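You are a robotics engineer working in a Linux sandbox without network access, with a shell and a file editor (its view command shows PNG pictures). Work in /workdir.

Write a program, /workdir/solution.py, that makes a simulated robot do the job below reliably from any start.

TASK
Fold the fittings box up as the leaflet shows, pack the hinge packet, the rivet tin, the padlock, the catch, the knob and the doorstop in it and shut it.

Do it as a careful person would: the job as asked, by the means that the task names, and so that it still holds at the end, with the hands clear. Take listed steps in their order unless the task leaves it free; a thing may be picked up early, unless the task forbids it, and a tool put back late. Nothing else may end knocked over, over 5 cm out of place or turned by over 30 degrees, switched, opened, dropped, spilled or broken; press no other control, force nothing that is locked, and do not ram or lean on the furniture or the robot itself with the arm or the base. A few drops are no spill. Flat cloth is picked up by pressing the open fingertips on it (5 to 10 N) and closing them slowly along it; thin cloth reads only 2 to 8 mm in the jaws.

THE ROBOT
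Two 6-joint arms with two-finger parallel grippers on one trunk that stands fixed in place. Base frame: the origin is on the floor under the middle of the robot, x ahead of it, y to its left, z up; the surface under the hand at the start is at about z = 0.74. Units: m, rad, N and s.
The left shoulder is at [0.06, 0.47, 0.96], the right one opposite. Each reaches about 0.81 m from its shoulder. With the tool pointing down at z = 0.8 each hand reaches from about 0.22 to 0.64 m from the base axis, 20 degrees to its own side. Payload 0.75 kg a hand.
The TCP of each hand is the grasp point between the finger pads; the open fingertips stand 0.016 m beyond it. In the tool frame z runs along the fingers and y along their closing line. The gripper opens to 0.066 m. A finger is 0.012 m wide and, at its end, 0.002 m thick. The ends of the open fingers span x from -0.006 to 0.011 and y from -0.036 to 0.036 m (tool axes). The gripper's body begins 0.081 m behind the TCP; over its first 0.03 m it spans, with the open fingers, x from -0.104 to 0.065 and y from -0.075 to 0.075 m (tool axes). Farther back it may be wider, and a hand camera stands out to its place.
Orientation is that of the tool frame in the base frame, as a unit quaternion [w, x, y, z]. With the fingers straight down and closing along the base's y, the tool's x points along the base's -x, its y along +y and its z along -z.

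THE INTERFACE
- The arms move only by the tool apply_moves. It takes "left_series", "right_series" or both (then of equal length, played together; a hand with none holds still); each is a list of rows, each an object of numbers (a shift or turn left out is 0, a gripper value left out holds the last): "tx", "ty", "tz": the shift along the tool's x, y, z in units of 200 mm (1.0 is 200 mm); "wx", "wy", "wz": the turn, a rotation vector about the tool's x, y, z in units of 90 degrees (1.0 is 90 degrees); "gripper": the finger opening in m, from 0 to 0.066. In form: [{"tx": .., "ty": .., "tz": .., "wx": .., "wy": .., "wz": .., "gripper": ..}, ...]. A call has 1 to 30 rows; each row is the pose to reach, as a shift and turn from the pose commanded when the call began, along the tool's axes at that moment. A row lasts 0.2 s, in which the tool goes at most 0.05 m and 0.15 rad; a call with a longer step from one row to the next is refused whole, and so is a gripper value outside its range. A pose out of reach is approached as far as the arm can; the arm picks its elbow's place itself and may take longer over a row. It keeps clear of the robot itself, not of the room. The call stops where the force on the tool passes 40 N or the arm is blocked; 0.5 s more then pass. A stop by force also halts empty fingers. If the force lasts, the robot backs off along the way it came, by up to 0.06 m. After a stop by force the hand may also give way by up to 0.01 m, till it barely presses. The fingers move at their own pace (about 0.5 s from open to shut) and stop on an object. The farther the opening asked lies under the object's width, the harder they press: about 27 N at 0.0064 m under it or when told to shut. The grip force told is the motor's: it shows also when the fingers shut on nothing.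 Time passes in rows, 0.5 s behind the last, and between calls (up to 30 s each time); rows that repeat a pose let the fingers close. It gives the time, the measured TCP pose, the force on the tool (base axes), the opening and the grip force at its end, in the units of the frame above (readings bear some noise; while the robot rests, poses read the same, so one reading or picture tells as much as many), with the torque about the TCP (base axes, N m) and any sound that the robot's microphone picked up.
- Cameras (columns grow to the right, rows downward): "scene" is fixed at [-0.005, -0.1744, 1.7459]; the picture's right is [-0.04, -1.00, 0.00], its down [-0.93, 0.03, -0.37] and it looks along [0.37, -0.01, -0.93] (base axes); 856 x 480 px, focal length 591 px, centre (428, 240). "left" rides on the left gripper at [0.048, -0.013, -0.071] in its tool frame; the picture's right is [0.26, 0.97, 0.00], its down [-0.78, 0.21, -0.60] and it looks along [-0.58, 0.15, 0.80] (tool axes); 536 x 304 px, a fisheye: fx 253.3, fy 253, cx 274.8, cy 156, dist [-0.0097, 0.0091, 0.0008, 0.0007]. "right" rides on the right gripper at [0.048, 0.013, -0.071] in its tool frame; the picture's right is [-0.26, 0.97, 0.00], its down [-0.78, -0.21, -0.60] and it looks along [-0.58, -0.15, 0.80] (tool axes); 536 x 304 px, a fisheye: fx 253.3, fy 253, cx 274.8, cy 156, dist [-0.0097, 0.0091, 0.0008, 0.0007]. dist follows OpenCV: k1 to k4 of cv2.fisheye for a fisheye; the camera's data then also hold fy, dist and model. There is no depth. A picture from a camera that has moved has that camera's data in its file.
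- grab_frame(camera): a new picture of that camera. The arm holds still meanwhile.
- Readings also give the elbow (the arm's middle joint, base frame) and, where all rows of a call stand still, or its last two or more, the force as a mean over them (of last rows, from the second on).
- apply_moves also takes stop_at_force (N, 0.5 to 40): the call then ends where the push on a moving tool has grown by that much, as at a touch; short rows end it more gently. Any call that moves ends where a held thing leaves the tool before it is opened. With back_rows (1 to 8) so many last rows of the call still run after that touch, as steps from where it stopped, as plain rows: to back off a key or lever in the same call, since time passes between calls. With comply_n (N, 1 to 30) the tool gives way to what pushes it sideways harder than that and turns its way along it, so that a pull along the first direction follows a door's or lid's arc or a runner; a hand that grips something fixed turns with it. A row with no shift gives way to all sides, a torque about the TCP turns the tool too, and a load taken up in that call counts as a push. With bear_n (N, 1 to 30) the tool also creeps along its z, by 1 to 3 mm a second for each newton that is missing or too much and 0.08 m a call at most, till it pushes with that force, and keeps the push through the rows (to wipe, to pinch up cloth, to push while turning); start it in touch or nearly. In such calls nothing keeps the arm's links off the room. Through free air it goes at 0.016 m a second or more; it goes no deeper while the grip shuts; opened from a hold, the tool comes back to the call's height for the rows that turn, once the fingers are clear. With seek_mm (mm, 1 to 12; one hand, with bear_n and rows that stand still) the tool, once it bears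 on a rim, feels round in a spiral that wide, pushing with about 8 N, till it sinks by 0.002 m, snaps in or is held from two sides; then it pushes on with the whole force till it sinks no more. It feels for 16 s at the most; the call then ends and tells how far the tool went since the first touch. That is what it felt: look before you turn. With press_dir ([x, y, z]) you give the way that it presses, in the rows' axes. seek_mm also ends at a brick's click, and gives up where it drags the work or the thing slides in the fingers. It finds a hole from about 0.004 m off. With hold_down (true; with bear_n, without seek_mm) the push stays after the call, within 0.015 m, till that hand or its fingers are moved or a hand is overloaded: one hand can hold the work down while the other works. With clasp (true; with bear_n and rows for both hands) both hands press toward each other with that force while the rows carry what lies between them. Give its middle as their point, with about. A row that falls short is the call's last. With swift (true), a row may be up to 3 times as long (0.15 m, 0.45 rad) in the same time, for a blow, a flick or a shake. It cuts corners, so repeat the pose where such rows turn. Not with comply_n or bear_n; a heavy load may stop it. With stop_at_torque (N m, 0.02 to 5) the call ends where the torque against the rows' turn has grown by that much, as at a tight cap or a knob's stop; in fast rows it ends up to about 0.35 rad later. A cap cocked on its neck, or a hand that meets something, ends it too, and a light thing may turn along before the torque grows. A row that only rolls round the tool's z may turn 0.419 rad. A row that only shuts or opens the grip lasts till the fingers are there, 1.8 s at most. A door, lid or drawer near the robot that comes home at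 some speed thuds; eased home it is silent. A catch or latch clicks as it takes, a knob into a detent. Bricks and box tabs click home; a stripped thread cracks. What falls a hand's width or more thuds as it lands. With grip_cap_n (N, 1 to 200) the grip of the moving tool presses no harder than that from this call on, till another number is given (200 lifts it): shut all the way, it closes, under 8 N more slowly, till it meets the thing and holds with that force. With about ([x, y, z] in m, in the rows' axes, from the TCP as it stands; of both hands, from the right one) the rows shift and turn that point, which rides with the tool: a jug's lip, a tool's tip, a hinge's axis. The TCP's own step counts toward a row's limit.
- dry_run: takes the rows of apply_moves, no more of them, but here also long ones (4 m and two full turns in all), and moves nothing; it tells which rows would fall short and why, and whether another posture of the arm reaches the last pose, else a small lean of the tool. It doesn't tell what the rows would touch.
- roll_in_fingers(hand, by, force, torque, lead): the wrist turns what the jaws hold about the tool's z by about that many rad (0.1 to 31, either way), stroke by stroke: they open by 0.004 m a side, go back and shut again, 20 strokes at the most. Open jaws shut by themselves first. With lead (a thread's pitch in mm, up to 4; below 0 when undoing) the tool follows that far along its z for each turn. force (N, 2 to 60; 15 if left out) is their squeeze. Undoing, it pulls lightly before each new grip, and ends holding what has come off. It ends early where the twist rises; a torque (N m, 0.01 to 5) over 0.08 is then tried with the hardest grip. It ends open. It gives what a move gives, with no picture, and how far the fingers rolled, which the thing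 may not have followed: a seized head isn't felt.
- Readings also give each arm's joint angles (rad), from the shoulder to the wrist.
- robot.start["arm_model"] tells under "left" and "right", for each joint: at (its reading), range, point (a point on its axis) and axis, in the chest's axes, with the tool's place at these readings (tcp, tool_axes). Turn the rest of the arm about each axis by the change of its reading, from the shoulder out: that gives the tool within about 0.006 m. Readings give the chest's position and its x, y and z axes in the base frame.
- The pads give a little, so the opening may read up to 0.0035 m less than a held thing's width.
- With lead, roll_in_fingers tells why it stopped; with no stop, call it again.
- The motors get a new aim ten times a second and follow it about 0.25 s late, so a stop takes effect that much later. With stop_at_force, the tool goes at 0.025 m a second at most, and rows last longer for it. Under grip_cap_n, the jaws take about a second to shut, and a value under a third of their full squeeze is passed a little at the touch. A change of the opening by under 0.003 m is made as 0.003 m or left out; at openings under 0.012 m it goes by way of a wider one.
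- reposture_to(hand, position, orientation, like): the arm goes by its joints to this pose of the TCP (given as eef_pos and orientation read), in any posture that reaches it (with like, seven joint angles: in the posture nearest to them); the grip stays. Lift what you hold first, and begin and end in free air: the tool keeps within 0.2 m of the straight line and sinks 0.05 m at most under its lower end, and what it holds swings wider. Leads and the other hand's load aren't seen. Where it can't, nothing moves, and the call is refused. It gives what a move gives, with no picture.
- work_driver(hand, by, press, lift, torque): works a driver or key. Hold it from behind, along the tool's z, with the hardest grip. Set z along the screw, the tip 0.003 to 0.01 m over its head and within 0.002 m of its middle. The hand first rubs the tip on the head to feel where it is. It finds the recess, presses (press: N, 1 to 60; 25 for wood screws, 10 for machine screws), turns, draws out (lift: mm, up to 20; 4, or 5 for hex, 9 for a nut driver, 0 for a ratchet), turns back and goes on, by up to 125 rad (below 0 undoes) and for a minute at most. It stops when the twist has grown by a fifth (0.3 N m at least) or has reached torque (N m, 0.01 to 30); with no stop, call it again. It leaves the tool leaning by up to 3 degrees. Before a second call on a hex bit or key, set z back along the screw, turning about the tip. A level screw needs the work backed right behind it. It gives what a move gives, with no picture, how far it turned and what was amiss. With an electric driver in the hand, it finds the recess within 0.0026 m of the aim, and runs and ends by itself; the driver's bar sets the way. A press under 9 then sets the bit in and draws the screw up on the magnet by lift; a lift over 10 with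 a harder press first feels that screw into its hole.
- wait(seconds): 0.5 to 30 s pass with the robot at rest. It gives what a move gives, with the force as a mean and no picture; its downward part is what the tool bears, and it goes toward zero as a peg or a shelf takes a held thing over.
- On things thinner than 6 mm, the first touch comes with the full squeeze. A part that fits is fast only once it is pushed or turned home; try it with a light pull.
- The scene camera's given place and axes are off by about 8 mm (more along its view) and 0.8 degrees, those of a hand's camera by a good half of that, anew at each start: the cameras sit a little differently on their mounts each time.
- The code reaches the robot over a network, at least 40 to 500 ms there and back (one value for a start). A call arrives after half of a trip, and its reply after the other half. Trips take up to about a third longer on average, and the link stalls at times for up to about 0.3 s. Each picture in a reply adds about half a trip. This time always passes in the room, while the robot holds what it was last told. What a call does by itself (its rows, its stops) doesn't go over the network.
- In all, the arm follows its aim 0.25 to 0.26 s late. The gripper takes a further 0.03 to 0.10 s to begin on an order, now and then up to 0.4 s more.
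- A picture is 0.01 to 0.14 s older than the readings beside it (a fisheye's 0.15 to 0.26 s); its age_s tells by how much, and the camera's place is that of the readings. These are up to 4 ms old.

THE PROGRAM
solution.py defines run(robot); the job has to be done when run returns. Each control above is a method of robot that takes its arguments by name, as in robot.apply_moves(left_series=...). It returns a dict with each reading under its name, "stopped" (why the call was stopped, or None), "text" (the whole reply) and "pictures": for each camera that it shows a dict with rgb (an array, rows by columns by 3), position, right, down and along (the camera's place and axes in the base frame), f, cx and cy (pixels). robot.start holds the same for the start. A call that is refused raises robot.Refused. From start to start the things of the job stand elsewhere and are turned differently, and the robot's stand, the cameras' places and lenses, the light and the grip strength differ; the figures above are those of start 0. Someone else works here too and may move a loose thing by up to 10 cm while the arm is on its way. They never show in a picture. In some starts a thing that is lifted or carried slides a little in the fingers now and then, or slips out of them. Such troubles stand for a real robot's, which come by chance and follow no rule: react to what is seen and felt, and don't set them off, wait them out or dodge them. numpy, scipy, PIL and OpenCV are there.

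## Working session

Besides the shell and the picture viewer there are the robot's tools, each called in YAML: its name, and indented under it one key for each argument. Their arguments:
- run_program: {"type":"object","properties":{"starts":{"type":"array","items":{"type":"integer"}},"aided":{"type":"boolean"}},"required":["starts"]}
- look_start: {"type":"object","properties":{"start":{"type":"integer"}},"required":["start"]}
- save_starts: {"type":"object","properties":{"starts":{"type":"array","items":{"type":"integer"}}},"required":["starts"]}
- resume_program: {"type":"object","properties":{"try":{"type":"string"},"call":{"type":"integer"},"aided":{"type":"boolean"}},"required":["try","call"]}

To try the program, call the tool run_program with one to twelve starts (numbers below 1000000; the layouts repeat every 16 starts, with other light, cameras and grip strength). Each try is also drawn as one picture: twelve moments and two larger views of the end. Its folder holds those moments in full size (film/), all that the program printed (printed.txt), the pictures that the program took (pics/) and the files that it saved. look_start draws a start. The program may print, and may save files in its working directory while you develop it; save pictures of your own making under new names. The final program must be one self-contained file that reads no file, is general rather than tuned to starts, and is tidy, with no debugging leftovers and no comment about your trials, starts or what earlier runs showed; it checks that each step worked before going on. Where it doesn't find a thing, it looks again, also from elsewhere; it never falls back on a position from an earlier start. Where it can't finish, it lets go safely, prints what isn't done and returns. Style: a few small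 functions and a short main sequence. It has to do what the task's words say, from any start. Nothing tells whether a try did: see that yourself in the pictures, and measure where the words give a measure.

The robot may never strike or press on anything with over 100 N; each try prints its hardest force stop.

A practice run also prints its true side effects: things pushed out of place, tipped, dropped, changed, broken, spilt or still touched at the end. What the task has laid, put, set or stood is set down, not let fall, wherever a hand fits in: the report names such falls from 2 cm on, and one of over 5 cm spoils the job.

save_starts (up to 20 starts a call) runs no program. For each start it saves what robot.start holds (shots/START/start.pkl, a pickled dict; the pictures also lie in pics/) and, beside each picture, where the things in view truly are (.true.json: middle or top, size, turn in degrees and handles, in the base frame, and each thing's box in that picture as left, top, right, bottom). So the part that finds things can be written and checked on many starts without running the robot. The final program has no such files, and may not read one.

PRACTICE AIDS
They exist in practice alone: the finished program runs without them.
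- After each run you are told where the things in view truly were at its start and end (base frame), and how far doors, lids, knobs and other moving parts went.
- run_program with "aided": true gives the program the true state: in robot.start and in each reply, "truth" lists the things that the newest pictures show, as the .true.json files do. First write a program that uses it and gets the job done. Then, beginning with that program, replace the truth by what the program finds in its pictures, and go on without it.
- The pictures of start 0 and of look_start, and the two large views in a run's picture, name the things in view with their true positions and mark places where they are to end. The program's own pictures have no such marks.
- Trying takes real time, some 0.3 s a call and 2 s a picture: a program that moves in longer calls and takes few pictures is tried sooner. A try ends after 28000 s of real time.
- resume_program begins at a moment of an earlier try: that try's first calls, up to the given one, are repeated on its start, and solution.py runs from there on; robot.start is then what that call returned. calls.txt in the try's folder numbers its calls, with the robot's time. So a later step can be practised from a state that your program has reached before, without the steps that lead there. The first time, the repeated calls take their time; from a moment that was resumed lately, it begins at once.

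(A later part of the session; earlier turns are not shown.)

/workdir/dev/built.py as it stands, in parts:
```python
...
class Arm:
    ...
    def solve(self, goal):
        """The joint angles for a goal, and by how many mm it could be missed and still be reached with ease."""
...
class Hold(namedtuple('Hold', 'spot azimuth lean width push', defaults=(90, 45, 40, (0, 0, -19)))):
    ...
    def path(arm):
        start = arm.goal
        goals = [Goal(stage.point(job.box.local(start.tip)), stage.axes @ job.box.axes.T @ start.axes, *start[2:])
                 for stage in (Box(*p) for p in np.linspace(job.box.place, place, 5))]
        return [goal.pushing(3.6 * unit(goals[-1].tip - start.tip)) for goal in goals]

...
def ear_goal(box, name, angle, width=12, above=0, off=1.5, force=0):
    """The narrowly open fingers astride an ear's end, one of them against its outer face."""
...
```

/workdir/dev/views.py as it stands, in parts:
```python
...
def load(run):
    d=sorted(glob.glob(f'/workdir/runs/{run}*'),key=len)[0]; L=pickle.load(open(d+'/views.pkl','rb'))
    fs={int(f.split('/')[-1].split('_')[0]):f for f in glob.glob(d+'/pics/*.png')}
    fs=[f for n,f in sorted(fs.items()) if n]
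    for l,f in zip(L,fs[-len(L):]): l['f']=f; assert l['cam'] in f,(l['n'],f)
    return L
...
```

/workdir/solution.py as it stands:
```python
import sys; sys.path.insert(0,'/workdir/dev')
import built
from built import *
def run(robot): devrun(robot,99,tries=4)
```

```bash
cd /workdir && cat src/c_view.py src/h_carry.py
```

```text
# ---------------------------------------------------------------- pictures

FINGER = vec((7, -0.5, 18), (7, 4, 18), (12, -0.5, -60), (13, 27, -30), (16, 44, -45), (16, 46, -75))


class View:
    """A picture, the camera that took it, and which of its pixels the robot doesn't hide."""

    def __init__(self, picture):
        u, _, v = np.linalg.svd(vec(picture['right'], picture['down'], picture['along']).T)
        self.position, self.axes = self.told = 1000 * vec(*picture['position']), u @ v
        self.focal = vec(picture['f'], picture.get('fy', picture['f']))
        self.centre = vec(picture['cx'], picture['cy']) - 0.5
        self.fisheye, self.doubt = picture.get('dist'), (0.7, 0.004)  # doubt: of the camera's place and axes
        self.rgb = np.asarray(picture['rgb'], np.float32)
        red, green, blue = cv2.split(cv2.GaussianBlur(self.rgb, (0, 0), 0.7))
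        self.bright = np.log(0.55 * red + 0.45 * green + 12)
        self.tan = np.log((red + green + 16) / (2 * blue + 16))
        self.colour = cv2.merge([self.bright, self.tan, np.log((red + 8) / (green + 8))])
        self.free = np.ones(red.shape, np.uint8)
        if self.fisheye is not None:
            rows, columns = np.indices(red.shape)
            self.free[np.hypot(columns - self.centre[0], rows - self.centre[1]) > 1.04 * self.focal[0]] = 0

    def adjust(self, error):
        self.position, self.axes = self.position + error[:3], self.axes @ rotation(error[3:])

    def stretch(self, angle):
        return 1 + sum(k * angle ** (2 * i + 2) for i, k in enumerate(self.fisheye))

    def pixels(self, points, error=np.zeros(6)):
        p = (points - self.position - error[:3]) @ self.axes @ rotation(error[3:])
        if self.fisheye is None:
            return p[..., :2] / np.maximum(p[..., 2:], 1) * self.focal + self.centre
        angle = np.arctan2(norm(p[..., :2], axis=-1, keepdims=True), p[..., 2:])
        return unit(p[..., :2]) * angle * self.stretch(angle) * self.focal + self.centre

    def rays(self, pixels):
        m = (np.asarray(pixels, float) - self.centre) / self.focal
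        radius = norm(m, axis=-1, keepdims=True)
        angle = np.arctan(radius) if self.fisheye is None else radius / self.stretch(radius / self.stretch(radius))
        return np.concatenate([unit(m) * np.sin(angle), np.cos(angle)], -1) @ self.axes.T

    def on_level(self, pixels, z):
        rays = self.rays(pixels)
        return self.position + rays * (z - self.position[2]) / np.minimum(rays[..., 2:], -1e-3)

    @staticmethod
    def sample(image, pixels, mode=cv2.INTER_LINEAR):
        grid = pixels.astype(np.float32).reshape(len(pixels), -1, 2)
        return cv2.remap(image, grid, None, mode).reshape(pixels.shape[:-1] + image.shape[2:])

    def shows(self, pixels):
        return self.sample(self.free, pixels, cv2.INTER_NEAREST) > 0

    def hull(self, points):
        return cv2.convexHull(np.clip(self.pixels(points), -3000, 3000).round().astype(np.int32))

    def hide(self, points):
        cv2.fillConvexPoly(self.free, self.hull(points), 0)

    def hide_fingers(self, position, axes, width):
        for side in (1, -1):
            corners = (np.vstack([FINGER, FINGER * (-1, 1, 1)]) + (0, width / 2, 0)) * (1, side, 1)
            self.hide(position + np.vstack([corners, *((corners + c) / 2 for c in corners)]) @ axes.T)

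    def hide_balls(self, balls):
        ring = vec(*((np.cos(a), np.sin(a)) for a in np.arange(0, 6.2, 0.5)))
        for *centre, radius in balls:
            sight = unit(centre - self.position)
            if sight @ self.axes[:, 2] > 0.3:
                across = unit(np.cross(sight, self.axes[:, 0]))
                self.hide(centre + 1.15 * radius * ring @ vec(across, np.cross(sight, across)))

    def strays(self, points, error):
        """How many of some points that should show card are less tan than most of them are."""
        pixels = self.pixels(points, error)
        tan = self.sample(self.tan, pixels)[self.shows(pixels)]
        return ramp(np.median(tan) - tan, 0.05, 0.12).sum() if len(tan) else 0

    def steps(self, pixels, normals, tangents, reach, kinds, level):
        """Offsets and strengths of what looks like each point's kind of edge, across that edge."""
        offsets = np.arange(-reach - 2, reach + 2.01, 0.5)
        grid = pixels[:, None] + normals[:, None] * offsets[:, None]
        seen = self.shows(grid)

        def fall(image):
            v = sum(self.sample(image, grid + unit(tangents)[:, None] * d) for d in (-1.2, 0, 1.2)) / 3
            return (v[:, 2:-6] + v[:, 3:-5] - v[:, 5:-3] - v[:, 6:-2]) / 2
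        light, fluted = fall(self.bright), kinds == FLUTES
        s = np.where(kinds[:, None] == OUTLINE, 2 * fall(self.tan), np.where(level[:, None], light, 0.7 * abs(light)))
        if fluted.any():
            rows = vec(*(self.sample(self.bright, grid[fluted] + tangents[fluted, None] * d) for d in range(-6, 7, 2)))
            ripple = abs(rows[:-2] - 2 * rows[1:-1] + rows[2:])
            s[fluted] = cv2.GaussianBlur(np.median(ripple, 0), (15, 1), 3)[:, 4:-4] - 0.03
        seen = seen[:, :-8] & seen[:, 8:]
        a, b, c = s[:, :-2], s[:, 1:-1], s[:, 2:]
        peak = (b >= a) & (b > c) & (b > 0.035) & seen[:, :-2] & seen[:, 2:]
        where = offsets[5:-5] + 0.25 * (a - c) / np.minimum(a - 2 * b + c, -1e-6)
        return np.where(peak, where, 0), np.where(peak, np.minimum(b / 0.2, 1), 0)


Fit = namedtuple('Fit', 'box cameras spread score share')


def fit_box(box, views, shift=4, hinges=None, scales=(6, 4, 2.5, 1.5, 1)):
    """Fits the box's place, some of its hinges and the cameras' errors to the edges in the pictures.

    shift and hinges tell how unsure each is; scales are the pixel distances over which edges attract.
    """
    hinges = hinges or {}
    own = 3 + len(hinges)
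    sigma = np.r_[shift, shift, shift / 3, list(hinges.values()), np.repeat([view.doubt for view in views], 3)]

    def state(x):
        x = x * sigma
        bent = {name: box.angle(name) + change for name, change in zip(hinges, x[3:])}
        return Box(*box.place + x[:3], {**box.angles, **bent}), x[own:].reshape(-1, 6)

    def measure(k, view, x, scale):
        now, errors = state(x)
        ids, places, kinds = now.edges(view.position + errors[k, :3])
        keep = view.shows(view.pixels(now.carry(BORDER_PANEL[ids], places), errors[k]))
        ids, places, kinds = ids[keep], places[keep], kinds[keep]
        if not len(ids):
            return np.zeros((0, len(x))), *np.zeros((2, 0, 4 * int(2 * scale + 2) - 1)), np.zeros(0)

        def project(x, nudge=0):
            moved, errors = state(x)
            return view.pixels(moved.carry(BORDER_PANEL[ids], places + nudge), errors[k])
        pixels = project(x)
        along = project(x, 0.1 * BORDER_DIR[ids]) - pixels
        normals = unit(along[:, ::-1] * (1, -1))
        normals *= np.sign(((project(x, 0.1 * np.cross(BORDER_DIR[ids], UP)) - pixels) * normals).sum(1))[:, None]
        slopes = np.zeros((len(ids), len(x)))
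        for j in [*range(own), *range(own + 6 * k, own + 6 * k + 6)]:
            slopes[:, j] = ((project(x + 1e-3 * np.eye(len(x))[j]) - pixels) * normals).sum(1) * 1e3
        level = (now.frames()[0][BORDER_PANEL[ids], 2, 2] > 0.97) & (BORDER_HINGE[ids] == 0)
        weights = np.minimum(norm(along, axis=1) * 13, 1) * vec(1, 0.5, 1.5)[kinds]
        return slopes, *view.steps(pixels, normals, 10 * along, int(2 * scale + 2), kinds, level), weights

    x = np.zeros(len(sigma))
    for scale in scales:
        slopes, offsets, strengths, weights = map(np.concatenate, zip(*(
            measure(k, view, x, scale) for k, view in enumerate(views))))
        change = np.zeros(len(x))
        for _ in range(5):
            pull = strengths ** 2 * np.exp(-0.5 * ((offsets - (slopes @ change)[:, None]) / scale) ** 2)
            total = pull.sum(1)
            match = total / (total + 0.25)
            trust = match * weights / (2 * scale ** 2)
            information = slopes.T @ (slopes * trust[:, None]) + np.eye(len(x))
            change = np.linalg.solve(information, slopes.T @ (trust * (pull * offsets).sum(1) / (total + 1e-9)) - x)
        x = x + change
    spread = np.linalg.inv(information) * np.outer(sigma, sigma)
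    box, errors = state(x)
    stray = sum(view.strays(box.faces(), error) for view, error in zip(views, errors))
    score = (match - 0.15) @ weights - x @ x / 2 - 0.8 * stray
    return Fit(box, errors, spread, score, match @ weights / (weights.sum() + 5))


def best(fits):
    return max(fits, key=lambda fit: fit.score)
# ---------------------------------------------------------------- carrying fittings

Plan = namedtuple('Plan', 'arm take put place')


def grasp(name, place, turn, lean, tilt=0):
    """The open fingers round a fitting, turned against its length, leaning along and tilted across the jaws."""
    axes, width = tool(place[3] + turn, lean), FITTINGS[name].width + 24
    tip = place[:3] + UP * (6 + 0.3 * abs(tilt)) - 4.5 * axes[:, 0] + 6 * axes[:, 2] * (1, 1, 0)
    return Goal(tip, rotation(yawed(place[3] + turn)[:, 0] * np.radians(tilt)) @ axes, width)


def plan(job, name, targets):
    """The way to take a fitting and put it on one of some targets that leaves the most room and reach to spare."""
    fitting, tree = FITTINGS[name], cKDTree(job.obstacles(but=name))

    def spare(arm, goal):
        ease = arm.ease(goal, goal.backed(45))
        if ease < 0:
            return -100
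        balls = np.vstack([arm.balls(arm.solve(end)[0], goal.width) for end in (goal, goal.backed(25))])
        room = tree.query(balls[:, :3])[0] - balls[:, 3] - 10 * (balls[:, 3] > 20)
        return min(ease, room.min() + 6, headroom(balls)[balls[:, 3] > 20].min() - 10, 12)

    found = [(-np.inf, None)]
    for arm, lean in product(job.arms, range(0, 41, 8)):
        takes = [(spare(arm, goal) - abs(tilt) / 3, turn, goal)
                 for turn in range(0, 360, 180 if fitting.turns else 20)
                 for tilt in ((0, -10, 10, -20, 20) if fitting.turns else (0,))
                 for goal in [grasp(name, job.places[name], turn, lean, tilt)]]
        for worth, turn, take in sorted(takes, key=lambda option: -option[0])[:4]:
            for place, cost in targets if worth > -15 else ():
                put = grasp(name, place, turn * bool(fitting.turns), lean).opened(fitting.width + 9)
                twist = norm(rotation_vector(take.axes.T @ put.axes))
                if worth + 12 - lean / 8 - cost - twist > max(value for value, _ in found):
                    found.append((worth + spare(arm, put) - lean / 8 - cost - twist, Plan(arm, take, put, place)))
    value, chosen = max(found, key=lambda option: option[0])
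    dbg(plan=(name, value, chosen))
    return chosen if value > -15 else None


def sweep(job, name):
    """Looks for a fitting with the hands' cameras."""
    least = 0.45
    for arm, y in product(job.arms, (130, 300, 470)):
        if least < 0.7 and (goal := viewpoint(job, arm, 0, 0, 0, vec(430, y * arm.side, BENCH + 40))):
            job.travel(arm, goal)
            place, score = job.room.find(name, job.view(arm))
            dbg(item=(name, place, score))
            if score > least:
                job.places[name], least = place, score
    job.solids = job.room.solids(job.places)


def approach(job, name, targets):
    """Hovers over a fitting until the hand's camera has seen it where it is to be taken. Gives the plan."""
    searches = cycle((lambda: survey(job), lambda: sweep(job, name)))
    for _ in range(8):
        if name not in job.places:
            next(searches)()
            continue
        if not (chosen := plan(job, name, targets)):
            raise Failed(f'the {name} is out of reach')
        arm, expected = chosen.arm, job.places[name]
        job.travel(arm, chosen.take.backed(45))
        job.settle(arm)
        view = job.room.crop(job.view(arm), placed(footprint(name), expected))
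        job.places[name], score = locate(view, name, expected)
        change = job.places[name] - expected
        dbg(item=(name, job.places[name], score))
        if score < 0.5:
            del job.places[name]
        elif norm(change[:2]) < 6 and abs(np.sin(np.radians(change[3]))) < 0.12:
            return chosen._replace(take=chosen.take.shifted(change[:3]))
    raise Failed(f'the {name} was not found')


def check_grip(arm, name):
    if not 10 < arm.width < FITTINGS[name].width + 7:
        raise Failed(f'the {name} is not in the fingers')


def set_down(job, arm, name, put):
    """Lifts the gripped fitting, takes it over a place, lowers it there and lets go of it."""
    arm.goal = arm.goal.opened(0)
    job.move(arm, arm.goal.raised(40), step=15)
    check_grip(arm, name)
    job.travel(arm, put.raised(65).opened(0))
    job.settle(arm, 2)
    check_grip(arm, name)
    job.move(arm, put.raised(8).opened(0), step=15)
    job.settle(arm, 2)
    job.move(arm, put.raised(-1).opened(0), step=4)
    check_grip(arm, name)
    arm.cargo = arm.cargo[:0]
    job.grip(arm, max(arm.width + 9, put.width))
    job.move(arm, arm.goal.raised(25), arm.goal.raised(65), step=15)


def carry(job, name, targets):
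    """Picks a fitting up and sets it down on one of some targets. If that goes wrong, it puts it back."""
    arm, take, put, place = approach(job, name, targets)
    job.move(arm, take.backed(20), take, step=12)
    job.settle(arm)
    job.grip(arm, 0, 6)
    dbg(held=(name, arm.width))
    check_grip(arm, name)
    body = placed(FITTINGS[name].shape * 0.75, job.places.pop(name))
    arm.cargo = np.c_[(body - arm.position) @ arm.axes, np.full(len(body), 8)]
    try:
        set_down(job, arm, name, put)
    except Failed:
        if len(arm.cargo) and arm.width > 10:
            set_down(job, arm, name, take)
        raise
    finally:
        arm.cargo = arm.cargo[:0]
        job.places[name] = vec(*arm.tip[:2], *place[2:])
    job.places[name] = place


def bare_spots(job, name, keep_free, near):
    """Targets on bare bench for a fitting, each with a cost that grows with its distance from a point."""
    free = job.room.bare & ~keep_free & ~grown(cells(job.obstacles(but=name)), 5)
    room = cv2.distanceTransform(np.uint8(free), cv2.DIST_L2, 5) * CELL - norm(footprint(name)[:, :2], axis=1).max()
    cost = norm(MAP - near, axis=2) / 25 - np.minimum(room, 20) / 4 + np.where(room < 4, 1000, 0)
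    spots = []
    while len(spots) < 14 and cost.min() < 500:
        spots.append((MAP.reshape(-1, 3)[cost.argmin()], cost.min()))
        cost[norm(MAP - spots[-1][0], axis=2) < 45] = 1000
    return [(vec(*spot, yaw), cost - spots[0][1]) for spot, cost in spots for yaw in range(0, 360, 45)]


def clear_way(job, places):
    """Moves the fittings that lie where the box will be slid, on its way to some places, aside."""
    way = [job.box.place, *places]
    steps = np.vstack([np.linspace(a, b, 12) for a, b in zip(way, way[1:])])
    swept = grown(cells(np.vstack([Box(*place, job.box.angles).surface() for place in steps])), 25)
    for name in FITTINGS:
        if name in job.places and (cells(placed(footprint(name), job.places[name])) & swept).any():
            carry(job, name, bare_spots(job, name, grown(swept, 8), job.places[name][:3]))


def pack(job, name):
    """Puts a fitting on its spot in the box, by way of a nearer place on the bench if the hand needs that."""
    def spots():
        return [(vec(*job.box.point((*FITTINGS[name].spot, 3)), job.box.place[2] + turn), 0) for turn in (90, -90)]

    if name in job.places and not plan(job, name, spots()):
        near = vec(400, 330 * np.sign(job.places[name][1]), BENCH)
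        carry(job, name, bare_spots(job, name, grown(cells(job.box.surface()), 50), near))
    carry(job, name, spots())
    job.stowed.add(name)
```

```bash
cd /workdir && cat src/e_find.py; ls dev; cat dev/build.py dev/sum.sh; ls | head -40; ls runs 2>/dev/null | tail -20
```

```text
# ---------------------------------------------------------------- finding things

CELL = 2.5
MAP = np.stack(np.meshgrid(np.arange(130, 800, CELL), np.arange(-720, 720, CELL), BENCH, indexing='ij'), -1)[:, :, 0]
Fitting = namedtuple('Fitting', 'shape width grip turns spot')


def block(length, width, low, high):
    return vec(*product((-length / 2, length / 2), (-width / 2, width / 2), (low, high)))


def disc(diameter, *heights):
    return vec(*((diameter / 2 * np.cos(a), diameter / 2 * np.sin(a), z) for a in np.arange(16) * np.pi / 8
                 for z in heights))


SHACKLE, RIDGE = block(24, 24, 5, 11) + (27, 0, 0), block(46, 18, 3, 16)
# Each fitting's corners, its width and what the jaws read across it, the turn after which it looks the same again
# (0 if round), and its spot in the box.
FITTINGS = {
    'hinge packet': Fitting(block(79, 25, 0, 20), 25, 24, 180, (-52, -20)),
    'rivet tin': Fitting(disc(39, 0, 20), 39, 38, 0, (52, -33)),
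    'padlock': Fitting(block(30, 34, 0, 16), 34, 33, 360, (-2, -25)),
    'catch': Fitting(np.vstack([block(46, 28, 0, 3), RIDGE]), 28, 18, 180, (52, 22)),
    'knob': Fitting(np.vstack([disc(20, 0), disc(30, 15, 21), disc(22, 24)]), 30, 26, 0, (-52, 41)),
    'doorstop': Fitting(np.vstack([disc(34, 0), disc(29, 22)]), 34, 29, 0, (-2, 37))}


def placed(shape, place):
    """A shape's points when it stands at (x, y, z, yaw)."""
    return shape @ yawed(place[3]).T + place[:3]


def grown(mask, by):
    return cv2.distanceTransform(np.uint8(~mask), cv2.DIST_L2, 5) <= by / CELL


def footprint(name):
    """Points that fill a fitting."""
    shape = np.vstack([FITTINGS[name].shape] + [SHACKLE] * (name == 'padlock'))
    return np.vstack([shape * t + corner * (1 - t) for corner in shape[::1 + len(shape) // 9] for t in (0.15, 0.3, 0.5, 1)])


def cell(points):
    return np.round((points[:, :2] - MAP[0, 0, :2]) / CELL).astype(int)


def cells(points):
    """The map's cells that points lie over."""
    mask, (i, j) = np.zeros(MAP.shape[:2], bool), cell(points).T
    keep = (i >= 0) & (i < mask.shape[0]) & (j >= 0) & (j < mask.shape[1])
    mask[i[keep], j[keep]] = True
    return mask


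def covered(view, points):
    """The map's cells that a surface, given by its points, hides in a view."""
    return ~grown(~grown(cells(view.on_level(view.pixels(points), BENCH)), 9), 9)


def search_box(view, box, hinges):
    """Finds the box anywhere on the bench, by its card being brighter and more tan than what surrounds it."""
    pixels = view.pixels(MAP)
    card, seen = view.sample(view.bright + 3 * np.minimum(view.tan, 0.7), pixels), view.shows(pixels)
    card = np.where(seen, np.clip(card - np.median(card[seen]), -0.5, 0.9), 0.2).astype(np.float32)
    guesses = []
    for yaw in range(-180, 180, 4):
        trial = Box(450, 0, yaw, box.angles)
        shape = covered(view, trial.surface())
        rim = grown(shape, 25) & ~shape
        left, top, width, height = cv2.boundingRect(np.uint8(rim))
        pattern = np.float32(shape / shape.sum() - rim / rim.sum())[top:top + height, left:left + width]
        match = cv2.matchTemplate(cv2.copyMakeBorder(card, 40, 40, 40, 40, cv2.BORDER_CONSTANT), pattern, cv2.TM_CCORR)
        _, score, _, (column, row) = cv2.minMaxLoc(match)
        trial.place[:2] += (vec(row - top, column - left) - 40) * CELL
        guesses.append((score, trial))
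    guesses = [guess for _, guess in sorted(guesses, key=lambda g: -g[0])[:6]]
    return best(fit_box(guess, [view], 12, hinges, (8, 5, 3, 1.5, 1)) for guess in guesses)


def tints(colour):
    """How much each pixel looks like each fitting, from its colour against the bench's."""
    light, yellow, red = np.moveaxis(colour + np.float32((0, 0.22, 0.13)), -1, 0)
    grey = ramp(np.hypot(yellow, 1.5 * red), 0.23, 0.11)
    return {'hinge packet': ramp(yellow, -0.08, -0.2),
            'rivet tin': ramp(red, -0.03, -0.11) * ramp(abs(yellow - 0.07), 0.22, 0.14),
            'padlock': ramp(yellow - 2.6 * red, 0.15, 0.35) * ramp(yellow + 0.6 * light, 0.38, 0.52),
            'catch': grey * ramp(light, 0.05, 0.25),
            'knob': ramp(red, 0.5, 0.75),
            'doorstop': grey * ramp(light, -0.1, -0.25),
            'steel': grey}


def locate(view, name, place):
    """Fits a fitting's shape to a picture near a place. Gives the place and how well it fits, up to 1."""
    fitting = FITTINGS[name]
    ring = view.pixels(placed(np.vstack([disc(size, 0) for size in (60, 80, 100, 120)]), place))
    if view.shows(ring).sum() < 10:
        return place, 0
    colours = view.sample(view.colour, ring)[view.shows(ring)]
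    woody = colours[:, 2] >= np.percentile(colours[:, 2], 30)
    left, top, width, height = cv2.boundingRect(np.int32(np.clip(ring, 0, vec(*view.free.shape[::-1]) - 1)))
    window = np.s_[top:top + height, left:left + width]
    tint, seen = tints(view.colour[window] - np.median(colours[woody], 0)), view.free[window] > 0
    own = np.maximum(tint[name], tint['catch'] * 0.8) if name in ('hinge packet', 'rivet tin') else tint[name]

    def area(shape, place):
        return cv2.fillConvexPoly(np.zeros(seen.shape, np.uint8), view.hull(placed(shape, place)) - (left, top), 1) > 0

    def shaded(place):
        return area(RIDGE, place) & ~area(RIDGE[1::2], place) if name == 'catch' else ~seen

    def overlap(place):
        body, dim = area(fitting.shape, place) & seen, shaded(place)
        total = (own - 0.45)[body & ~dim].sum() + 0.25 * own[body & dim].sum()
        return total + (tint['steel'][area(SHACKLE, place) & seen].sum() if name == 'padlock' else 0)

    for step in (8, 8, 4, 4, 2, 2, 1, 1, 0.5):
        place = max((place + vec(x, y, 0, 0) * step for x, y in product((0, -1, 1), repeat=2)), key=overlap)
        turns = range(0, fitting.turns, 15) if step > 2 else vec(0, -2, 2) * step
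        if fitting.turns:
            place = max((place + vec(0, 0, 0, turn) for turn in turns), key=overlap)
    whole = area(fitting.shape, place)
    body, rim = whole & seen, area(fitting.shape + 9 * unit(fitting.shape * (1, 1, 0)), place) & ~whole & seen
    if body.sum() < 0.5 * cv2.contourArea(view.hull(placed(fitting.shape, place))) or not rim.any():
        return place, 0
    body &= ~shaded(place)
    return place, min(own[body].mean(), 2.5 * tint[name][body].mean()) - 1.5 * max(own[rim].mean() - 0.1, 0)


def opened(mask, by):
    """A mask without its parts that are narrower than twice some length."""
    return grown(~grown(~mask, by), by)


def around(image):
    """The mean of a map between 25 and 50 mm from each cell."""
    outer, inner = (cv2.blur(np.float32(image), (size, size)) for size in (41, 21))
    return (41 ** 2 * outer - 21 ** 2 * inner) / (41 ** 2 - 21 ** 2)


def find_boards(white):
    """Points on each leaflet's board and stand. A board leans back by 30 degrees from its lower edge."""
    sheets = np.uint8(grown(~grown(~grown(white, 3), 7), 11))
    for outline in cv2.findContours(sheets, cv2.RETR_EXTERNAL, cv2.CHAIN_APPROX_NONE)[0]:
        if cv2.contourArea(outline) * CELL ** 2 < 8000:
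            continue
        corners = MAP[tuple(cv2.approxPolyDP(cv2.convexHull(outline), 2, True)[:, 0, ::-1].T)]
        edges = [(a, b) for a, b in zip(corners, np.roll(corners, -1, 0)) if abs(unit(b - a)[1]) > 0.9]
        a, b = min(edges, key=lambda edge: (edge[0] + edge[1])[0] - norm(edge[1] - edge[0]) / 2, default=corners[:2])
        a, b = sorted((a, b), key=lambda end: abs(end[1]))
        along = unit(b - a)
        back = np.cross(along, UP) * np.sign(along[1])
        foot = np.linspace(a - 5 * along, a + (max(norm(b - a), 418) + 5) * along, 54)
        yield from (foot + back * d + UP * 1.73 * d for d in range(0, 155, 4))
        yield from (foot[[0, -1]] + back * d + UP * z for d in range(0, 200, 8) for z in range(0, int(1.7 * d), 8))


class Room:
    """The bench as a picture shows it: where it is bare, the leaflets' boards and the clutter of other things."""

    def __init__(self, view, box):
        pixels, card = view.pixels(MAP), covered(view, box.surface())
        colour, seen = view.sample(view.colour, pixels), view.shows(pixels)
        self.view, self.wood = view, np.median(colour[grown(card, 60) & ~grown(card, 12) & seen], 0)
        light, yellow, red = cv2.split(cv2.GaussianBlur(colour, (0, 0), 1.2) - self.wood)
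        white = seen & (light > 0.1) & (np.hypot(yellow + 0.2, 2 * red + 0.24) < 0.12)
        self.boards = np.vstack([MAP[-1, -1], *find_boards(white)])
        self.hidden = ~seen | covered(view, self.boards)
        plain = (np.hypot(*np.gradient(light)) < 0.045) & (np.hypot(yellow, 2 * red) < 0.13)
        _, patches, sizes, _ = cv2.connectedComponentsWithStats(np.uint8(opened(plain & ~self.hidden & ~card, 12)))
        self.bare = (patches > 0) & (sizes[patches, cv2.CC_STAT_AREA] * CELL ** 2 > 8000)
        outline = cv2.convexHull(np.argwhere(self.bare)[:, ::-1])
        self.bench = cv2.fillConvexPoly(np.zeros(seen.shape, np.uint8), outline, 1) > 0
        self.clutter = opened(~(plain | grown(card | self.hidden, 10) | grown(~self.bench, 8)), 4)

    def solids(self, places):
        """Points on the boards and on all clutter but the fittings at these places."""
        fittings = [covered(self.view, placed(footprint(name), place)) for name, place in places.items()]
        others = opened(self.clutter & ~grown(np.any([self.clutter & False, *fittings], 0), 12), 5)
        feet = MAP[::3, ::3][others[::3, ::3]]
        points = np.vstack([feet + UP * z for z in (8, 22, 36, 50)] + [self.boards[:1]])
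        behind = self.view.on_level(self.view.pixels(points), BENCH)
        return np.vstack([self.boards, points[View.sample(np.uint8(others), cell(behind)[:, ::-1]) > 0]])

    def crop(self, view, but):
        """Hides all that a view shows beside the bench, but for a thing given by its points."""
        points = view.on_level(np.indices(view.free.shape[::-1]).T.reshape(-1, 2), BENCH)
        spots = np.clip(cell(points)[:, ::-1], -9, 9999).reshape(*view.free.shape, 2)
        bench = view.sample(np.uint8(grown(self.bench, 8)), spots, cv2.INTER_NEAREST)
        view.free &= cv2.dilate(cv2.fillConvexPoly(bench, view.hull(but), 1), np.ones((15, 15)))
        return view

    def find(self, name, view):
        """Searches a view of the bench for a fitting. Gives its place and how well it fits."""
        pixels = view.pixels(MAP + UP * 15)
        colour, hidden = view.sample(view.colour, pixels), ~view.shows(pixels) | covered(view, self.boards)
        colour -= self.wood if view is self.view else np.median(colour[self.bare & ~hidden], 0)
        colour[..., 0] -= cv2.medianBlur(np.uint8(np.clip(colour[..., 0] * 80 + 128, 0, 255)), 41) / 80 - 1.6
        tint = tints(colour)[name] * ~hidden
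        crowd = around(np.maximum(self.clutter, 0.5 * (~self.bench | self.hidden)))
        hope = (cv2.GaussianBlur(tint, (0, 0), 4) - around(tint)) * (1 - crowd) * grown(self.bench, 25)
        found = [(None, 0)]
        for _ in range(4):
            peak = np.unravel_index(hope.argmax(), hope.shape)
            if hope[peak] > 0.1:
                place, score = locate(view, name, vec(*MAP[peak], 0))
                found.append((place, score * (1 - crowd[peak])))
            hope[grown(cells(MAP[peak][None]), 35)] = 0
        dbg(found=found[1:])
        return max(found, key=lambda pair: pair[1])
__pycache__
an10.py
an10b.py
an10c.py
build.py
built.py
cal.pkl
ctl.py
data.py
design.py
ev1.py
ev2.py
ev3.py
ev4.py
ev5.py
ev6.py
fr2.py
fric.py
job.py
kin.py
lib.py
m1.py
m2.py
m3.py
m4.py
m5.py
mos.py
old.py
ov.py
p.sh
reach.py
reach2.py
rect.py
s14.py
shots.py
src_080
stiff.py
sum.sh
t.py
t1.py
t2.py
t3.py
t4.py
tail.py
tops.py
views.py
vis.py
zoom.py
import glob,sys,re
src=''.join(open(f).read().rstrip('\n')+'\n\n\n' for f in sorted(glob.glob('/workdir/src/[a-z]_*.py'))).rstrip('\n')+'\n'
if sys.argv[1:]==['final']:
    open('/workdir/solution.py','w').write(''.join(l for l in src.splitlines(True) if 'dbg(' not in l))
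else:
    open('/workdir/dev/built.py','w').write(src+'\n'+open('/workdir/dev/tail.py').read())
    open('/workdir/solution.py','w').write("import sys; sys.path.insert(0,'/workdir/dev')\nimport built\nfrom built import *\n"+open(sys.argv[1]).read())
#!/bin/bash
# sum.sh RUN from-step [to-step] [width] : compact log
d=/workdir/runs/$1; [ -d $d ] || d=$(ls -d /workdir/runs/$1*)
for r in $d; do echo "## $(basename $r)"; awk -v s="==== step ${2:-0} " -v e="==== step $((${3:-98}+1)) " 'index($0,s)==1{p=1} index($0,e)==1{p=0} p' $r/log.txt | grep -v "sight\|look . press\|look . pry\|look lr drag\|state dragged\|state 0\|state 20\| plan \| held \|!! .* stopped in row" | sed -E 's/ (T|I|fbe|nbe|fw|nw)=-?[0-9]+(\/-?[0-9]+)?\b/ &/g; s/  (T|I)=(8[0-9]|9[0-9]|10[0-9])(\/[0-9]+)?//g; s/  (fbe|nbe|fw|nw)=(8[0-9]|9[0-9])\b( |$)/\3/g; s/  (fbe|nbe|fw|nw)=(8[0-9]|9[0-9])\b( |$)/\3/g; s/ +/ /g; s/the force on the tool passed its limit at/FORCE/; s/ \(the readings are from after the stop\)//; s/; the commanded pose is now the measured one//' | cut -c1-${4:-220}; done
dev
pics
runs
shots
solution.py
src
start0
tmp
080_start13
080_start14
080_start2
080_start3
080_start6
080_start8
081_start12
081_start13
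081_start14
081_start15
082_start36
082_start37
082_start39
082_start41
082_start42
082_start43
082_start44
082_start45
082_start46
082_start47
```

```bash
cd /workdir && cat dev/tail.py; cat dev/views.py; cat dev/m1.py; dev/sum.sh 082_start44 7 7 200 | head -70
```

```text
import pickle,glob,time,os,sys
np.set_printoptions(suppress=True,linewidth=200,precision=1)
TRUE={'front':'front wall','top':'wall top','inner':'inner wall','back':'back wall','lid':'lid','flap':'lid flap','far side':'left side','near side':'right side','far front ear':'left front ear','near front ear':'right front ear','far back ear':'left back ear','near back ear':'right back ear','far wing':'left lid wing','near wing':'right lid wing'}
def say(*a):
    with open('log.txt','a') as f: print(*a,file=f)
class D: truth={}; n=0; job=None; log=[]; pics=0; quiet=False
def tbox():
    t=D.truth.get('fittings box')
    return t and Box(t['centre'][0]*1000,t['centre'][1]*1000,t['yaw']%360-180,{k:D.truth[n]['now'] for k,n in TRUE.items() if n in D.truth})
def tplace(k):
    t=D.truth.get(k)
    if not t: return None
    c=np.array(t['centre'])*1000; c[2]=BENCH
    if k=='padlock': c=c-12*yawed(t['yaw'])[:,0]
    return vec(*c,t['yaw'])
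def take(r):
    for t in r.get('truth',[]): D.truth[t['name'].replace('fittings box ','')]=t
_call=Rig.call
def call(self,control,**a):
    if D.job is not self: D.job=self; take(self.robot.start)
    try: r=_call(self,control,**a)
    except Failed as e: D.n+=1; raise
    D.n+=1; take(r)
    for h in('left','right'):
        F=r.get(h+'_wrist_force')
        if F is not None and norm(F)>33 and control=='apply_moves': say('   force',D.n,h,np.round(F),sys._getframe(3).f_code.co_name)
    for l in r['text'].split('\n'):
        if l and not l.startswith(('left_','right_','chest','time_s','left joints','right joints','taken','stops so far')): say('   !!',D.n,l[:200])
    return r
Rig.call=call
_view=Job.view
def view(self,arm=None):
    v=_view(self,arm); v.n=D.n
    D.log.append(dict(n=D.n,cam=arm.name if arm else 'scene',position=v.position,axes=v.axes,free=np.packbits(v.free),box=(self.box.place.copy(),dict(self.box.angles)),truth=dict(D.truth),places=dict(self.places),errors=self.errors.copy(),
        arms={a.name:dict(q=a.joints,reading=a.reading,tip=a.tip,axes=a.axes,position=a.position,width=a.width) for a in self.arms},caller=sys._getframe(2).f_code.co_name))
    return v
Job.view=view
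def save(): pickle.dump(D.log,open('views.pkl','wb'))
SHORT={'front':'F','top':'T','inner':'I','back':'B','lid':'L','flap':'P','far side':'fs','near side':'ns','far front ear':'ffe','near front ear':'nfe','far back ear':'fbe','near back ear':'nbe','far wing':'fw','near wing':'nw'}
def hands(j):
    t=tbox() or j.box
    return ' '.join(f"{a.name[0]}{np.round(t.local(a.tip)).astype(int)}e{np.round((a.tip-a.goal.tip)@t.axes).astype(int)}w{a.width:.0f}F{np.round(j.reply[a.name+'_wrist_force']).astype(int)}" for a in j.arms if norm(a.goal.tip-a.park.tip)>60)
def dbg(**k):
    j=D.job; T=f"{D.n} t{j.reply['time_s']:.0f}"
    for key,v in k.items():
        t=tbox()
        if key=='route':
            if v[2]>3: say('   route',D.n+1,v[0],v[1],round(v[2]),v[3])
        elif key=='sight': say(T,'sight',v[0] and v[0].name,f'{v[2].share:.2f}',v[2].cameras[0][:3],np.degrees(v[2].cameras[0][3:]))
        elif key=='misfit': D.misfit=v
        elif key=='found': pass
        elif key=='look':
            arms,hinge,f=v; b=f.box; D.log[-1]['fit']=(b.place.copy(),dict(b.angles))
            for l in D.log[-max(len(arms),1):]: l['fit']=(b.place.copy(),dict(b.angles)); l['hinge']=hinge; l['group']=D.n
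            hinge=hinge and hinges_of(hinge); names=[n for n in SHORT if (hinge and n in hinge) or (t and abs(b.angle(n)-t.angle(n))>5)]
            say(T,'look',''.join(a.name[0] for a in arms) or 'S',sys._getframe(2).f_code.co_name,f'{f.share:.2f}',np.round(b.place).astype(int),b.place-t.place if t else '',*[f"{SHORT[n]}={b.angle(n):.0f}/{t.angle(n) if t else 0:.0f}" for n in names])
        elif key=='item':
            p=tplace(v[0]); e=v[1]-p if p is not None and v[1] is not None else None
            if e is not None: tn=FITTINGS[v[0]].turns; e[3]=(e[3]+tn/2)%tn-tn/2 if tn else 0
            if sys._getframe(1).f_code.co_name!='survey' or (v[2]<0.55 and not j.packed(v[0])) or (e is not None and norm(e[:2])>15 and v[2]>0.4 and j.sightings): say(T,'item',v[0],None if v[1] is None else np.round(v[1]).astype(int),f'{v[2]:.2f}',e)
        elif key=='plan':
            c=v[2]; say(T,'plan',v[0],f'{v[1]:.1f}',c and (c.arm.name,np.round(c.take.axes[:,2],2).tolist(),np.round(c.place).astype(int).tolist()))
        elif key=='state':
            if D.aided and not v.startswith('lean') and v!='20':
                j.view(); t=tbox()
            say(T,'state',v,*([np.round(t.place).astype(int)]+[f'{SHORT[n]}={a:.0f}' for n,a in t.angles.items() if abs(a)>3 and not(j.locked and n in WALLS and abs(a-90)<4)] if t else []),hands(j))
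        elif key=='failed':
            import traceback
            say(T,'FAILED',v,[f'{f.name}:{f.lineno}' for f in traceback.extract_tb(v.__traceback__)[1:]],hands(j))
        else: say(T,key,v)
def checkpoint(job,k):
    r,rep=job.robot,job.reply; job.robot=None; job.reply={a:b for a,b in rep.items() if a!='pictures'}
    pickle.dump((job,D.n,D.truth),open(f'ck{k}.pkl','wb')); job.robot,job.reply=r,rep
    say(f"==== step {k} call {D.n} t{rep['time_s']:.0f} cpu{time.process_time():.0f}",time.strftime('%H:%M'),list(STEPS)[k] if k<len(STEPS) else 'end')
def restore(robot,states=True):
    D.aided='truth' in robot.start and states; t=robot.start['time_s']; job,first=Job(robot),0
    if t>1:
        for f in sorted(glob.glob('/workdir/runs/*/log.txt'),reverse=True):
            for k,n,tt in re.findall(r'==== step (\d+) call (\d+) t(\d+)',open(f).read()):
                if abs(int(tt)-t)<1.1 and not first and os.path.exists(f.replace('log.txt',f'ck{k}.pkl')):
                    j,n,truth=pickle.load(open(f.replace('log.txt',f'ck{k}.pkl'),'rb'))
                    if all(np.allclose(j.reply[h+'_joint angles'],robot.start[h+'_joint angles'],atol=0.004) for h in('left','right')):
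                        job,D.n,D.truth,first=j,n,truth,int(k); job.robot=robot; job.unsure={}; say("restored",f,k); [setattr(a,'steady',getattr(a,'steady',False)) for a in job.arms]
        assert first
    D.job=job; take(robot.start)
    return job,first
def devrun(robot,last=99,tries=4,states=True,begun=None):
    job,first=begun or restore(robot,states)
    try:
        for k in range(first,min(last+1,len(STEPS))):
            checkpoint(job,k)
            if not attempt(job,list(STEPS.values())[k],review,tries): print('stopped in step',k); return job
        checkpoint(job,k+1)
        if k+1==len(STEPS): attempt(job,withdraw); print('done')
    finally: save()
    return job
from lib import *
def load(run):
    d=sorted(glob.glob(f'/workdir/runs/{run}*'),key=len)[0]; L=pickle.load(open(d+'/views.pkl','rb'))
    fs={int(f.split('/')[-1].split('_')[0]):f for f in glob.glob(d+'/pics/*.png')}
    fs=[f for n,f in sorted(fs.items()) if n]
    for l,f in zip(L,fs[-len(L):]): l['f']=f; assert l['cam'] in f,(l['n'],f)
    return L
def getview(l):
    v=View(loadpic(l['f'])); v.position,v.axes=l['position'],l['axes']; v.free=np.unpackbits(l['free'])[:v.free.size].reshape(v.free.shape); return v
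def tbox(l):
    T=l['truth']; t=T['fittings box']
    return Box(t['centre'][0]*1000,t['centre'][1]*1000,t['yaw']%360-180,{k:T[n]['now'] for k,n in TRUE.items() if n in T})
def tplace(l,k):
    t=l['truth'].get(k)
    if not t: return None
    c=np.array(t['centre'])*1000; c[2]=BENCH
    if k=='padlock': c=c-12*yawed(t['yaw'])[:,0]
    return vec(*c,t['yaw'])
if __name__=='__main__':
    L=load(sys.argv[1]); sel=sys.argv[2] if len(sys.argv)>2 else ':'
    L=eval(f'L[{sel}]') if ':' in sel else [l for l in L if l['n'] in eval(f'[{sel}]')]
    T=[]
    for l in L:
        v=getview(l); b=l.get('fit'); im=overlay(v,Box(*b[0],b[1]) if b and len(sys.argv)<5 else None,mask=False)
        if l['cam']=='scene': im=im[90:394,130:666].copy()
        T.append(label(im,f"{l['n']} {l['cam']} {l['caller']}"))
    sheet(T,int(sys.argv[3]) if len(sys.argv)>3 else 3)
def run(robot): devrun(robot,99,tries=4)
## 082_start44
==== step 7 call 488 t876 cpu44 20:52 the back ears and the back wall
540 t959 look r fold_ear 0.46 [381 2 2] [-4.5 -0.2 0.6] nbe=-15/-13
 !! 542 right hand out of reach, approached as far as the arm can: row 23 (row 23: joint 6 at its end (1 is at the shoulder); short by 0.002 m and 0.07 rad)
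542 t966 FAILED a pose was out of reach ['fold_back:1766', 'fold_ear:1484', 'move:841', 'play:826'] l[-3 66 58]e[0 0 0]w39F[ 0 1 15] r[-75 -28 25]e[0 0 0]w12F[ 1 -3 2]
552 t988 look S review 0.55 [355 22 -3] [-1.5 -1.3 -0.3] nbe=55/77 nw=89/98
561 t1011 look S inspect 0.45 [353 24 -3] [-3.1 0.6 -0.4] nbe=76/77
591 t1066 look r fold_ear 0.49 [383 12 -1] [-3.6 0.7 -0.7] nbe=76/76
594 t1078 state bent [386 11 -1] P=65 nbe=147 l[-1 63 58]e[ 1 -1 0]w40F[ 1 0 17] r[-74 -24 23]e[5 1 0]w12F[-1 -8 2]
598 t1082 look lr fold_ear 0.46 [383 11 -1] [-2.9 0.4 0.1] nbe=87/87
603 t1091 look r fold_ear 0.48 [385 13 0] [-0.8 2. 0.7] fbe=0/-0 nw=89/98
606 t1105 state bent [386 11 -1] P=65 fbe=146 l[-1 63 58]e[ 1 -1 0]w40F[ 1 0 17] r[ 71 -28 19]e[-6 -6 -4]w12F[-13 -12 3]
610 t1110 look lr fold_ear 0.44 [384 11 -1] [-2.1 -0.3 -0.8] fbe=87/86 nw=89/98
615 t1117 look r lift_lid 0.43 [382 7 -1] [-4.1 -4. -0.9] P=69/64 nw=89/98
619 t1129 state lifted [390 6 1] L=47 P=51 nw=98 l[-1 69 58]e[2 0 0]w40F[ 0 1 18] r[ -13 -156 192]e[ -5 -10 1]w2F[ -9 -13 -1]
625 t1134 look lr lift_lid 0.35 [395 3 1] [ 6.8 -0.9 0.7] B=20/-0 L=-1/16 P=77/65 nw=89/98
631 t1152 state raised [388 4 0] L=71 P=65 nw=98 l[-1 72 57]e[ 1 1 -1]w40F[-2 4 19] r[ -1 -80 159]e[-8 -6 -8]w40F[ -8 -10 2]
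636 t1161 look lr crease_back 0.16 [399 -6 -1] [11. -7.5 -0.8] B=1/-0 L=-0/38 nw=90/98
636 t1161 FAILED the box is not where it was expected ['fold_back:1767', 'crease_back:1643', 'look:1002'] l[-1 74 57]e[ 2 1 -1]w40F[ 0 3 18] r[ -5 -264 119]e[-15 -6 -2]w40F[10 3 -5]
643 t1179 look S review 0.50 [383 0 0] [-0.9 0.4 -0.6] B=3/9 L=42/32 P=57/65 nw=89/98
652 t1207 look S inspect 0.49 [382 0 1] [-2.4 -0.2 -0.4] B=8/9 L=32/32 P=63/65
665 t1247 look r fold_ear 0.38 [381 -1 0] [-2.8 -0.8 -0.9] B=4/9 nbe=87/87 nw=89/98
 !! 667 right hand out of reach, approached as far as the arm can: row 10 (row 10: joint 6 at its end (1 is at the shoulder); short by 0.007 m and 0.14 rad)
667 t1252 FAILED a pose was out of reach ['fold_back:1766', 'fold_ear:1484', 'move:841', 'play:826'] l[-2 65 57]e[0 0 0]w40F[ 0 1 17] r[-76 -25 26]e[0 0 0]w12F[ 2 -4 4]
677 t1274 look S review 0.53 [355 17 -6] [-1.4 3. -0.9] nbe=55/88 nw=89/98
686 t1299 look S inspect 0.46 [353 14 -5] [-2.7 0.4 -0.5] nbe=16/88
700 t1334 FAILED stopped in row 5 (right hand): FORCE 40 N ['fold_back:1762', 'drag:1335', 'move:841', 'play:826'] l[ -1 -35 4]e[0 0 0]w50F[ 9 -14 -2] r[ -28 -225 4]e[0 0 0]w50F[5 1 0]
```

```bash
cd /workdir && grep -h "state bent.*fbe=1[0-9][0-9]" runs/08[02]*/log.txt -H | sed -E 's/  +/ /g' | cut -c1-240; cat > dev/t5.py <<'E'
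from lib import *
import pickle,sys
sys.path.insert(0,'/workdir/dev'); import built
np.set_printoptions(suppress=True,linewidth=200,precision=2)
for run in ('082_start44','082_start43','082_start37','082_start45'):
    j,n,tr=pickle.load(open(f'/workdir/runs/{run}/ck7.pkl','rb'))
    box=Box(385,12,0,j.box.angles)
    print(run,j.right.offsets,j.left.offsets)
    for name in ('near back ear','far back ear'):
        for a in (-10,0,30,60,90,120,135,146,152):
            g=built.ear_goal(box,name,a); q,e=j.right.solve(g); print('  ',name,a,q-j.right.offsets,round(e))
E
cd dev && python3 t5.py 2>&1 | head -60
```

```text
runs/080_start0/log.txt:654 t1117 state bent [385 11 -1] T=81 I=98 P=64 fbe=155 nbe=85 fw=98 nw=98 l[ 0 64 57]e[-1 0 -1]w40F18 r[ 80 -22 29]e[3 3 6]w12F11
runs/080_start1/log.txt:490 t895 state bent [387 26 -1] T=84 I=96 P=60 fbe=137 nbe=84 fw=98 nw=98 l[ 1 53 55]e[-3 -1 -3]w40F14 r[ 73 -42 19]e[-6 -9 -5]w12F15
runs/080_start2/log.txt:596 t1081 state bent [386 8 -1] T=85 I=94 P=62 fbe=155 nbe=86 fw=99 nw=98 l[ 0 64 58]e[-1 -1 -1]w40F17 r[ 79 -21 28]e[4 3 5]w12F18
runs/080_start3/log.txt:523 t916 state bent [393 8 0] T=81 I=98 P=63 fbe=152 nbe=89 fw=98 nw=98 l[-1 65 59]e[1 1 1]w40F19 r[ 73 -25 24]e[3 1 1]w12F8
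runs/080_start6/log.txt:668 t1199 state bent [392 8 0] T=86 P=62 fbe=153 nbe=84 fw=98 nw=98 l[-6 64 57]e[ 0 0 -1]w40F16 r[ 71 -22 28]e[3 2 5]w12F15
runs/080_start8/log.txt:544 t1000 state bent [388 13 0] T=82 I=97 P=64 fbe=154 nbe=86 fw=98 nw=98 l[-2 63 58]e[0 1 0]w40F18 r[ 76 -26 28]e[3 2 4]w12F9
runs/082_start37/log.txt:557 t937 state bent [390 13 -1] T=84 I=95 P=60 fbe=145 nbe=89 fw=97 nw=97 l[-3 57 58]e[-2 0 0]w39F[ 1 0 20] r[ 72 -41 20]e[-5 -8 -4]w11F[-10 -10 4]
runs/082_start37/log.txt:569 t956 state bent [391 13 -1] T=84 I=95 P=60 fbe=150 nbe=89 fw=97 nw=97 l[-3 57 58]e[-2 0 0]w39F[ 1 1 21] r[ 73 -34 20]e[-4 -2 -3]w11F[-13 -11 4]
runs/082_start43/log.txt:534 t1099 state bent [380 17 2] P=63 fbe=154 nbe=87 fw=99 nw=100 l[ 3 59 58]e[0 0 0]w39F[ 1 -1 17] r[ 81 -26 27]e[1 1 4]w12F[-13 -12 4]
runs/082_start44/log.txt:606 t1105 state bent [386 11 -1] T=80 I=99 P=65 fbe=146 nbe=87 fw=98 nw=98 l[-1 63 58]e[ 1 -1 0]w40F[ 1 0 17] r[ 71 -28 19]e[-6 -6 -4]w12F[-13 -12 3]
runs/082_start45/log.txt:558 t968 state bent [389 2 -3] P=61 fbe=148 nbe=87 fw=98 nw=97 l[-5 68 58]e[0 0 0]w40F[ 0 1 19] r[ 73 -23 21]e[-3 -3 -3]w11F[-12 -10 4]
082_start44 [-0.01 -0.    0.    0.02  0.03 -0.04] [-0.01 -0.01  0.01  0.05 -0.01 -0.01]
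   near back ear -10 [ 1.03  0.56  1.76 -0.02  0.8  -0.34] 174
   near back ear 0 [ 1.01  0.57  1.74 -0.02  0.81 -0.53] 170
   near back ear 30 [ 0.98  0.61  1.65 -0.02  0.85 -1.08] 151
   near back ear 60 [ 0.98  0.68  1.53 -0.02  0.91 -1.61] 127
   near back ear 90 [ 1.    0.74  1.41 -0.02  0.97 -2.11] 105
   near back ear 120 [ 1.04  0.78  1.32 -0.02  1.01 -2.6 ] 91
   near back ear 135 [ 1.06  0.79  1.3  -0.02  1.02 -2.84] 56
   near back ear 146 [ 1.08  0.79  1.3  -0.02  1.02 -3.01] 3
   near back ear 152 [ 1.08  0.79  1.3  -0.02  1.02  3.18] -45
   far back ear -10 [ 0.68  0.9   1.08  0.1   1.07 -1.09] 56
   far back ear 0 [ 0.68  0.85  1.18  0.12  0.99 -0.92] 70
   far back ear 30 [ 0.74  0.75  1.39  0.06  0.78 -0.33] 103
   far back ear 60 [ 0.82  0.75  1.39 -0.04  0.76  0.34] 103
   far back ear 90 [ 0.86  0.81  1.28 -0.07  0.83  0.92] 85
   far back ear 120 [ 0.87  0.89  1.11 -0.05  0.94  1.44] 59
   far back ear 135 [ 0.87  0.94  1.01 -0.04  0.99  1.69] 47
   far back ear 146 [ 0.86  0.98  0.94 -0.03  1.02  1.87] 39
   far back ear 152 [ 0.85  1.    0.9  -0.02  1.03  1.96] 35
082_start43 [ 0.02  0.01 -0.   -0.06 -0.01  0.01] [ 0.   -0.    0.    0.01 -0.02 -0.07]
   near back ear -10 [ 1.    0.55  1.76  0.06  0.84 -0.38] 174
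   near back ear 0 [ 0.99  0.56  1.74  0.06  0.85 -0.57] 170
   near back ear 30 [ 0.96  0.61  1.65  0.06  0.89 -1.13] 151
   near back ear 60 [ 0.95  0.67  1.53  0.06  0.95 -1.66] 127
   near back ear 90 [ 0.97  0.73  1.41  0.06  1.01 -2.16] 105
   near back ear 120 [ 1.01  0.77  1.32  0.06  1.06 -2.65] 91
   near back ear 135 [ 1.03  0.78  1.3   0.06  1.07 -2.89] 41
   near back ear 146 [ 1.05  0.78  1.3   0.06  1.07 -3.06] -11
   near back ear 152 [1.06 0.78 1.3  0.06 1.07 3.13] -31
   far back ear -10 [ 0.65  0.89  1.08  0.18  1.12 -1.14] 56
   far back ear 0 [ 0.66  0.84  1.18  0.2   1.03 -0.97] 70
   far back ear 30 [ 0.72  0.74  1.39  0.14  0.82 -0.38] 103
   far back ear 60 [0.79 0.74 1.39 0.04 0.8  0.29] 103
   far back ear 90 [0.83 0.8  1.28 0.01 0.87 0.87] 85
   far back ear 120 [0.84 0.89 1.11 0.03 0.98 1.39] 59
   far back ear 135 [0.84 0.94 1.01 0.04 1.03 1.64] 47
   far back ear 146 [0.83 0.97 0.94 0.05 1.06 1.82] 39
   far back ear 152 [0.83 0.99 0.9  0.06 1.08 1.91] 35
082_start37 [-0.   -0.    0.01 -0.04  0.04 -0.01] [ 0.01 -0.   -0.    0.02 -0.02  0.05]
   near back ear -10 [ 1.02  0.56  1.75  0.04  0.79 -0.37] 174
   near back ear 0 [ 1.01  0.57  1.73  0.04  0.8  -0.56] 170
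   near back ear 30 [ 0.97  0.61  1.64  0.04  0.85 -1.11] 151
   near back ear 60 [ 0.97  0.68  1.52  0.04  0.91 -1.64] 127
   near back ear 90 [ 0.99  0.74  1.4   0.04  0.96 -2.14] 105
   near back ear 120 [ 1.03  0.78  1.31  0.04  1.01 -2.63] 91
   near back ear 135 [ 1.05  0.79  1.29  0.04  1.02 -2.87] 47
   near back ear 146 [ 1.07  0.79  1.29  0.04  1.02 -3.04] -6
   near back ear 152 [1.08 0.79 1.29 0.04 1.02 3.14] -36
   far back ear -10 [ 0.67  0.9   1.07  0.16  1.07 -1.12] 56
   far back ear 0 [ 0.68  0.85  1.17  0.18  0.98 -0.95] 70
   far back ear 30 [ 0.74  0.75  1.38  0.13  0.77 -0.36] 103
   far back ear 60 [0.81 0.75 1.38 0.02 0.75 0.31] 103
   far back ear 90 [ 0.85  0.81  1.27 -0.    0.82  0.89] 85
   far back ear 120 [0.86 0.9  1.1  0.01 0.93 1.41] 59
   far back ear 135 [0.86 0.94 1.   0.03 0.98 1.66] 47
   far back ear 146 [0.85 0.98 0.93 0.04 1.01 1.83] 39
   far back ear 152 [0.84 1.   0.89 0.04 1.03 1.93] 35
082_start45 [ 0.03  0.   -0.01 -0.04 -0.02 -0.03] [-0.01 -0.    0.01 -0.01  0.04 -0.  ]
   near back ear -10 [ 0.99  0.55  1.77  0.04  0.84 -0.35] 174
   near back ear 0 [ 0.97  0.56  1.75  0.04  0.85 -0.54] 170
```

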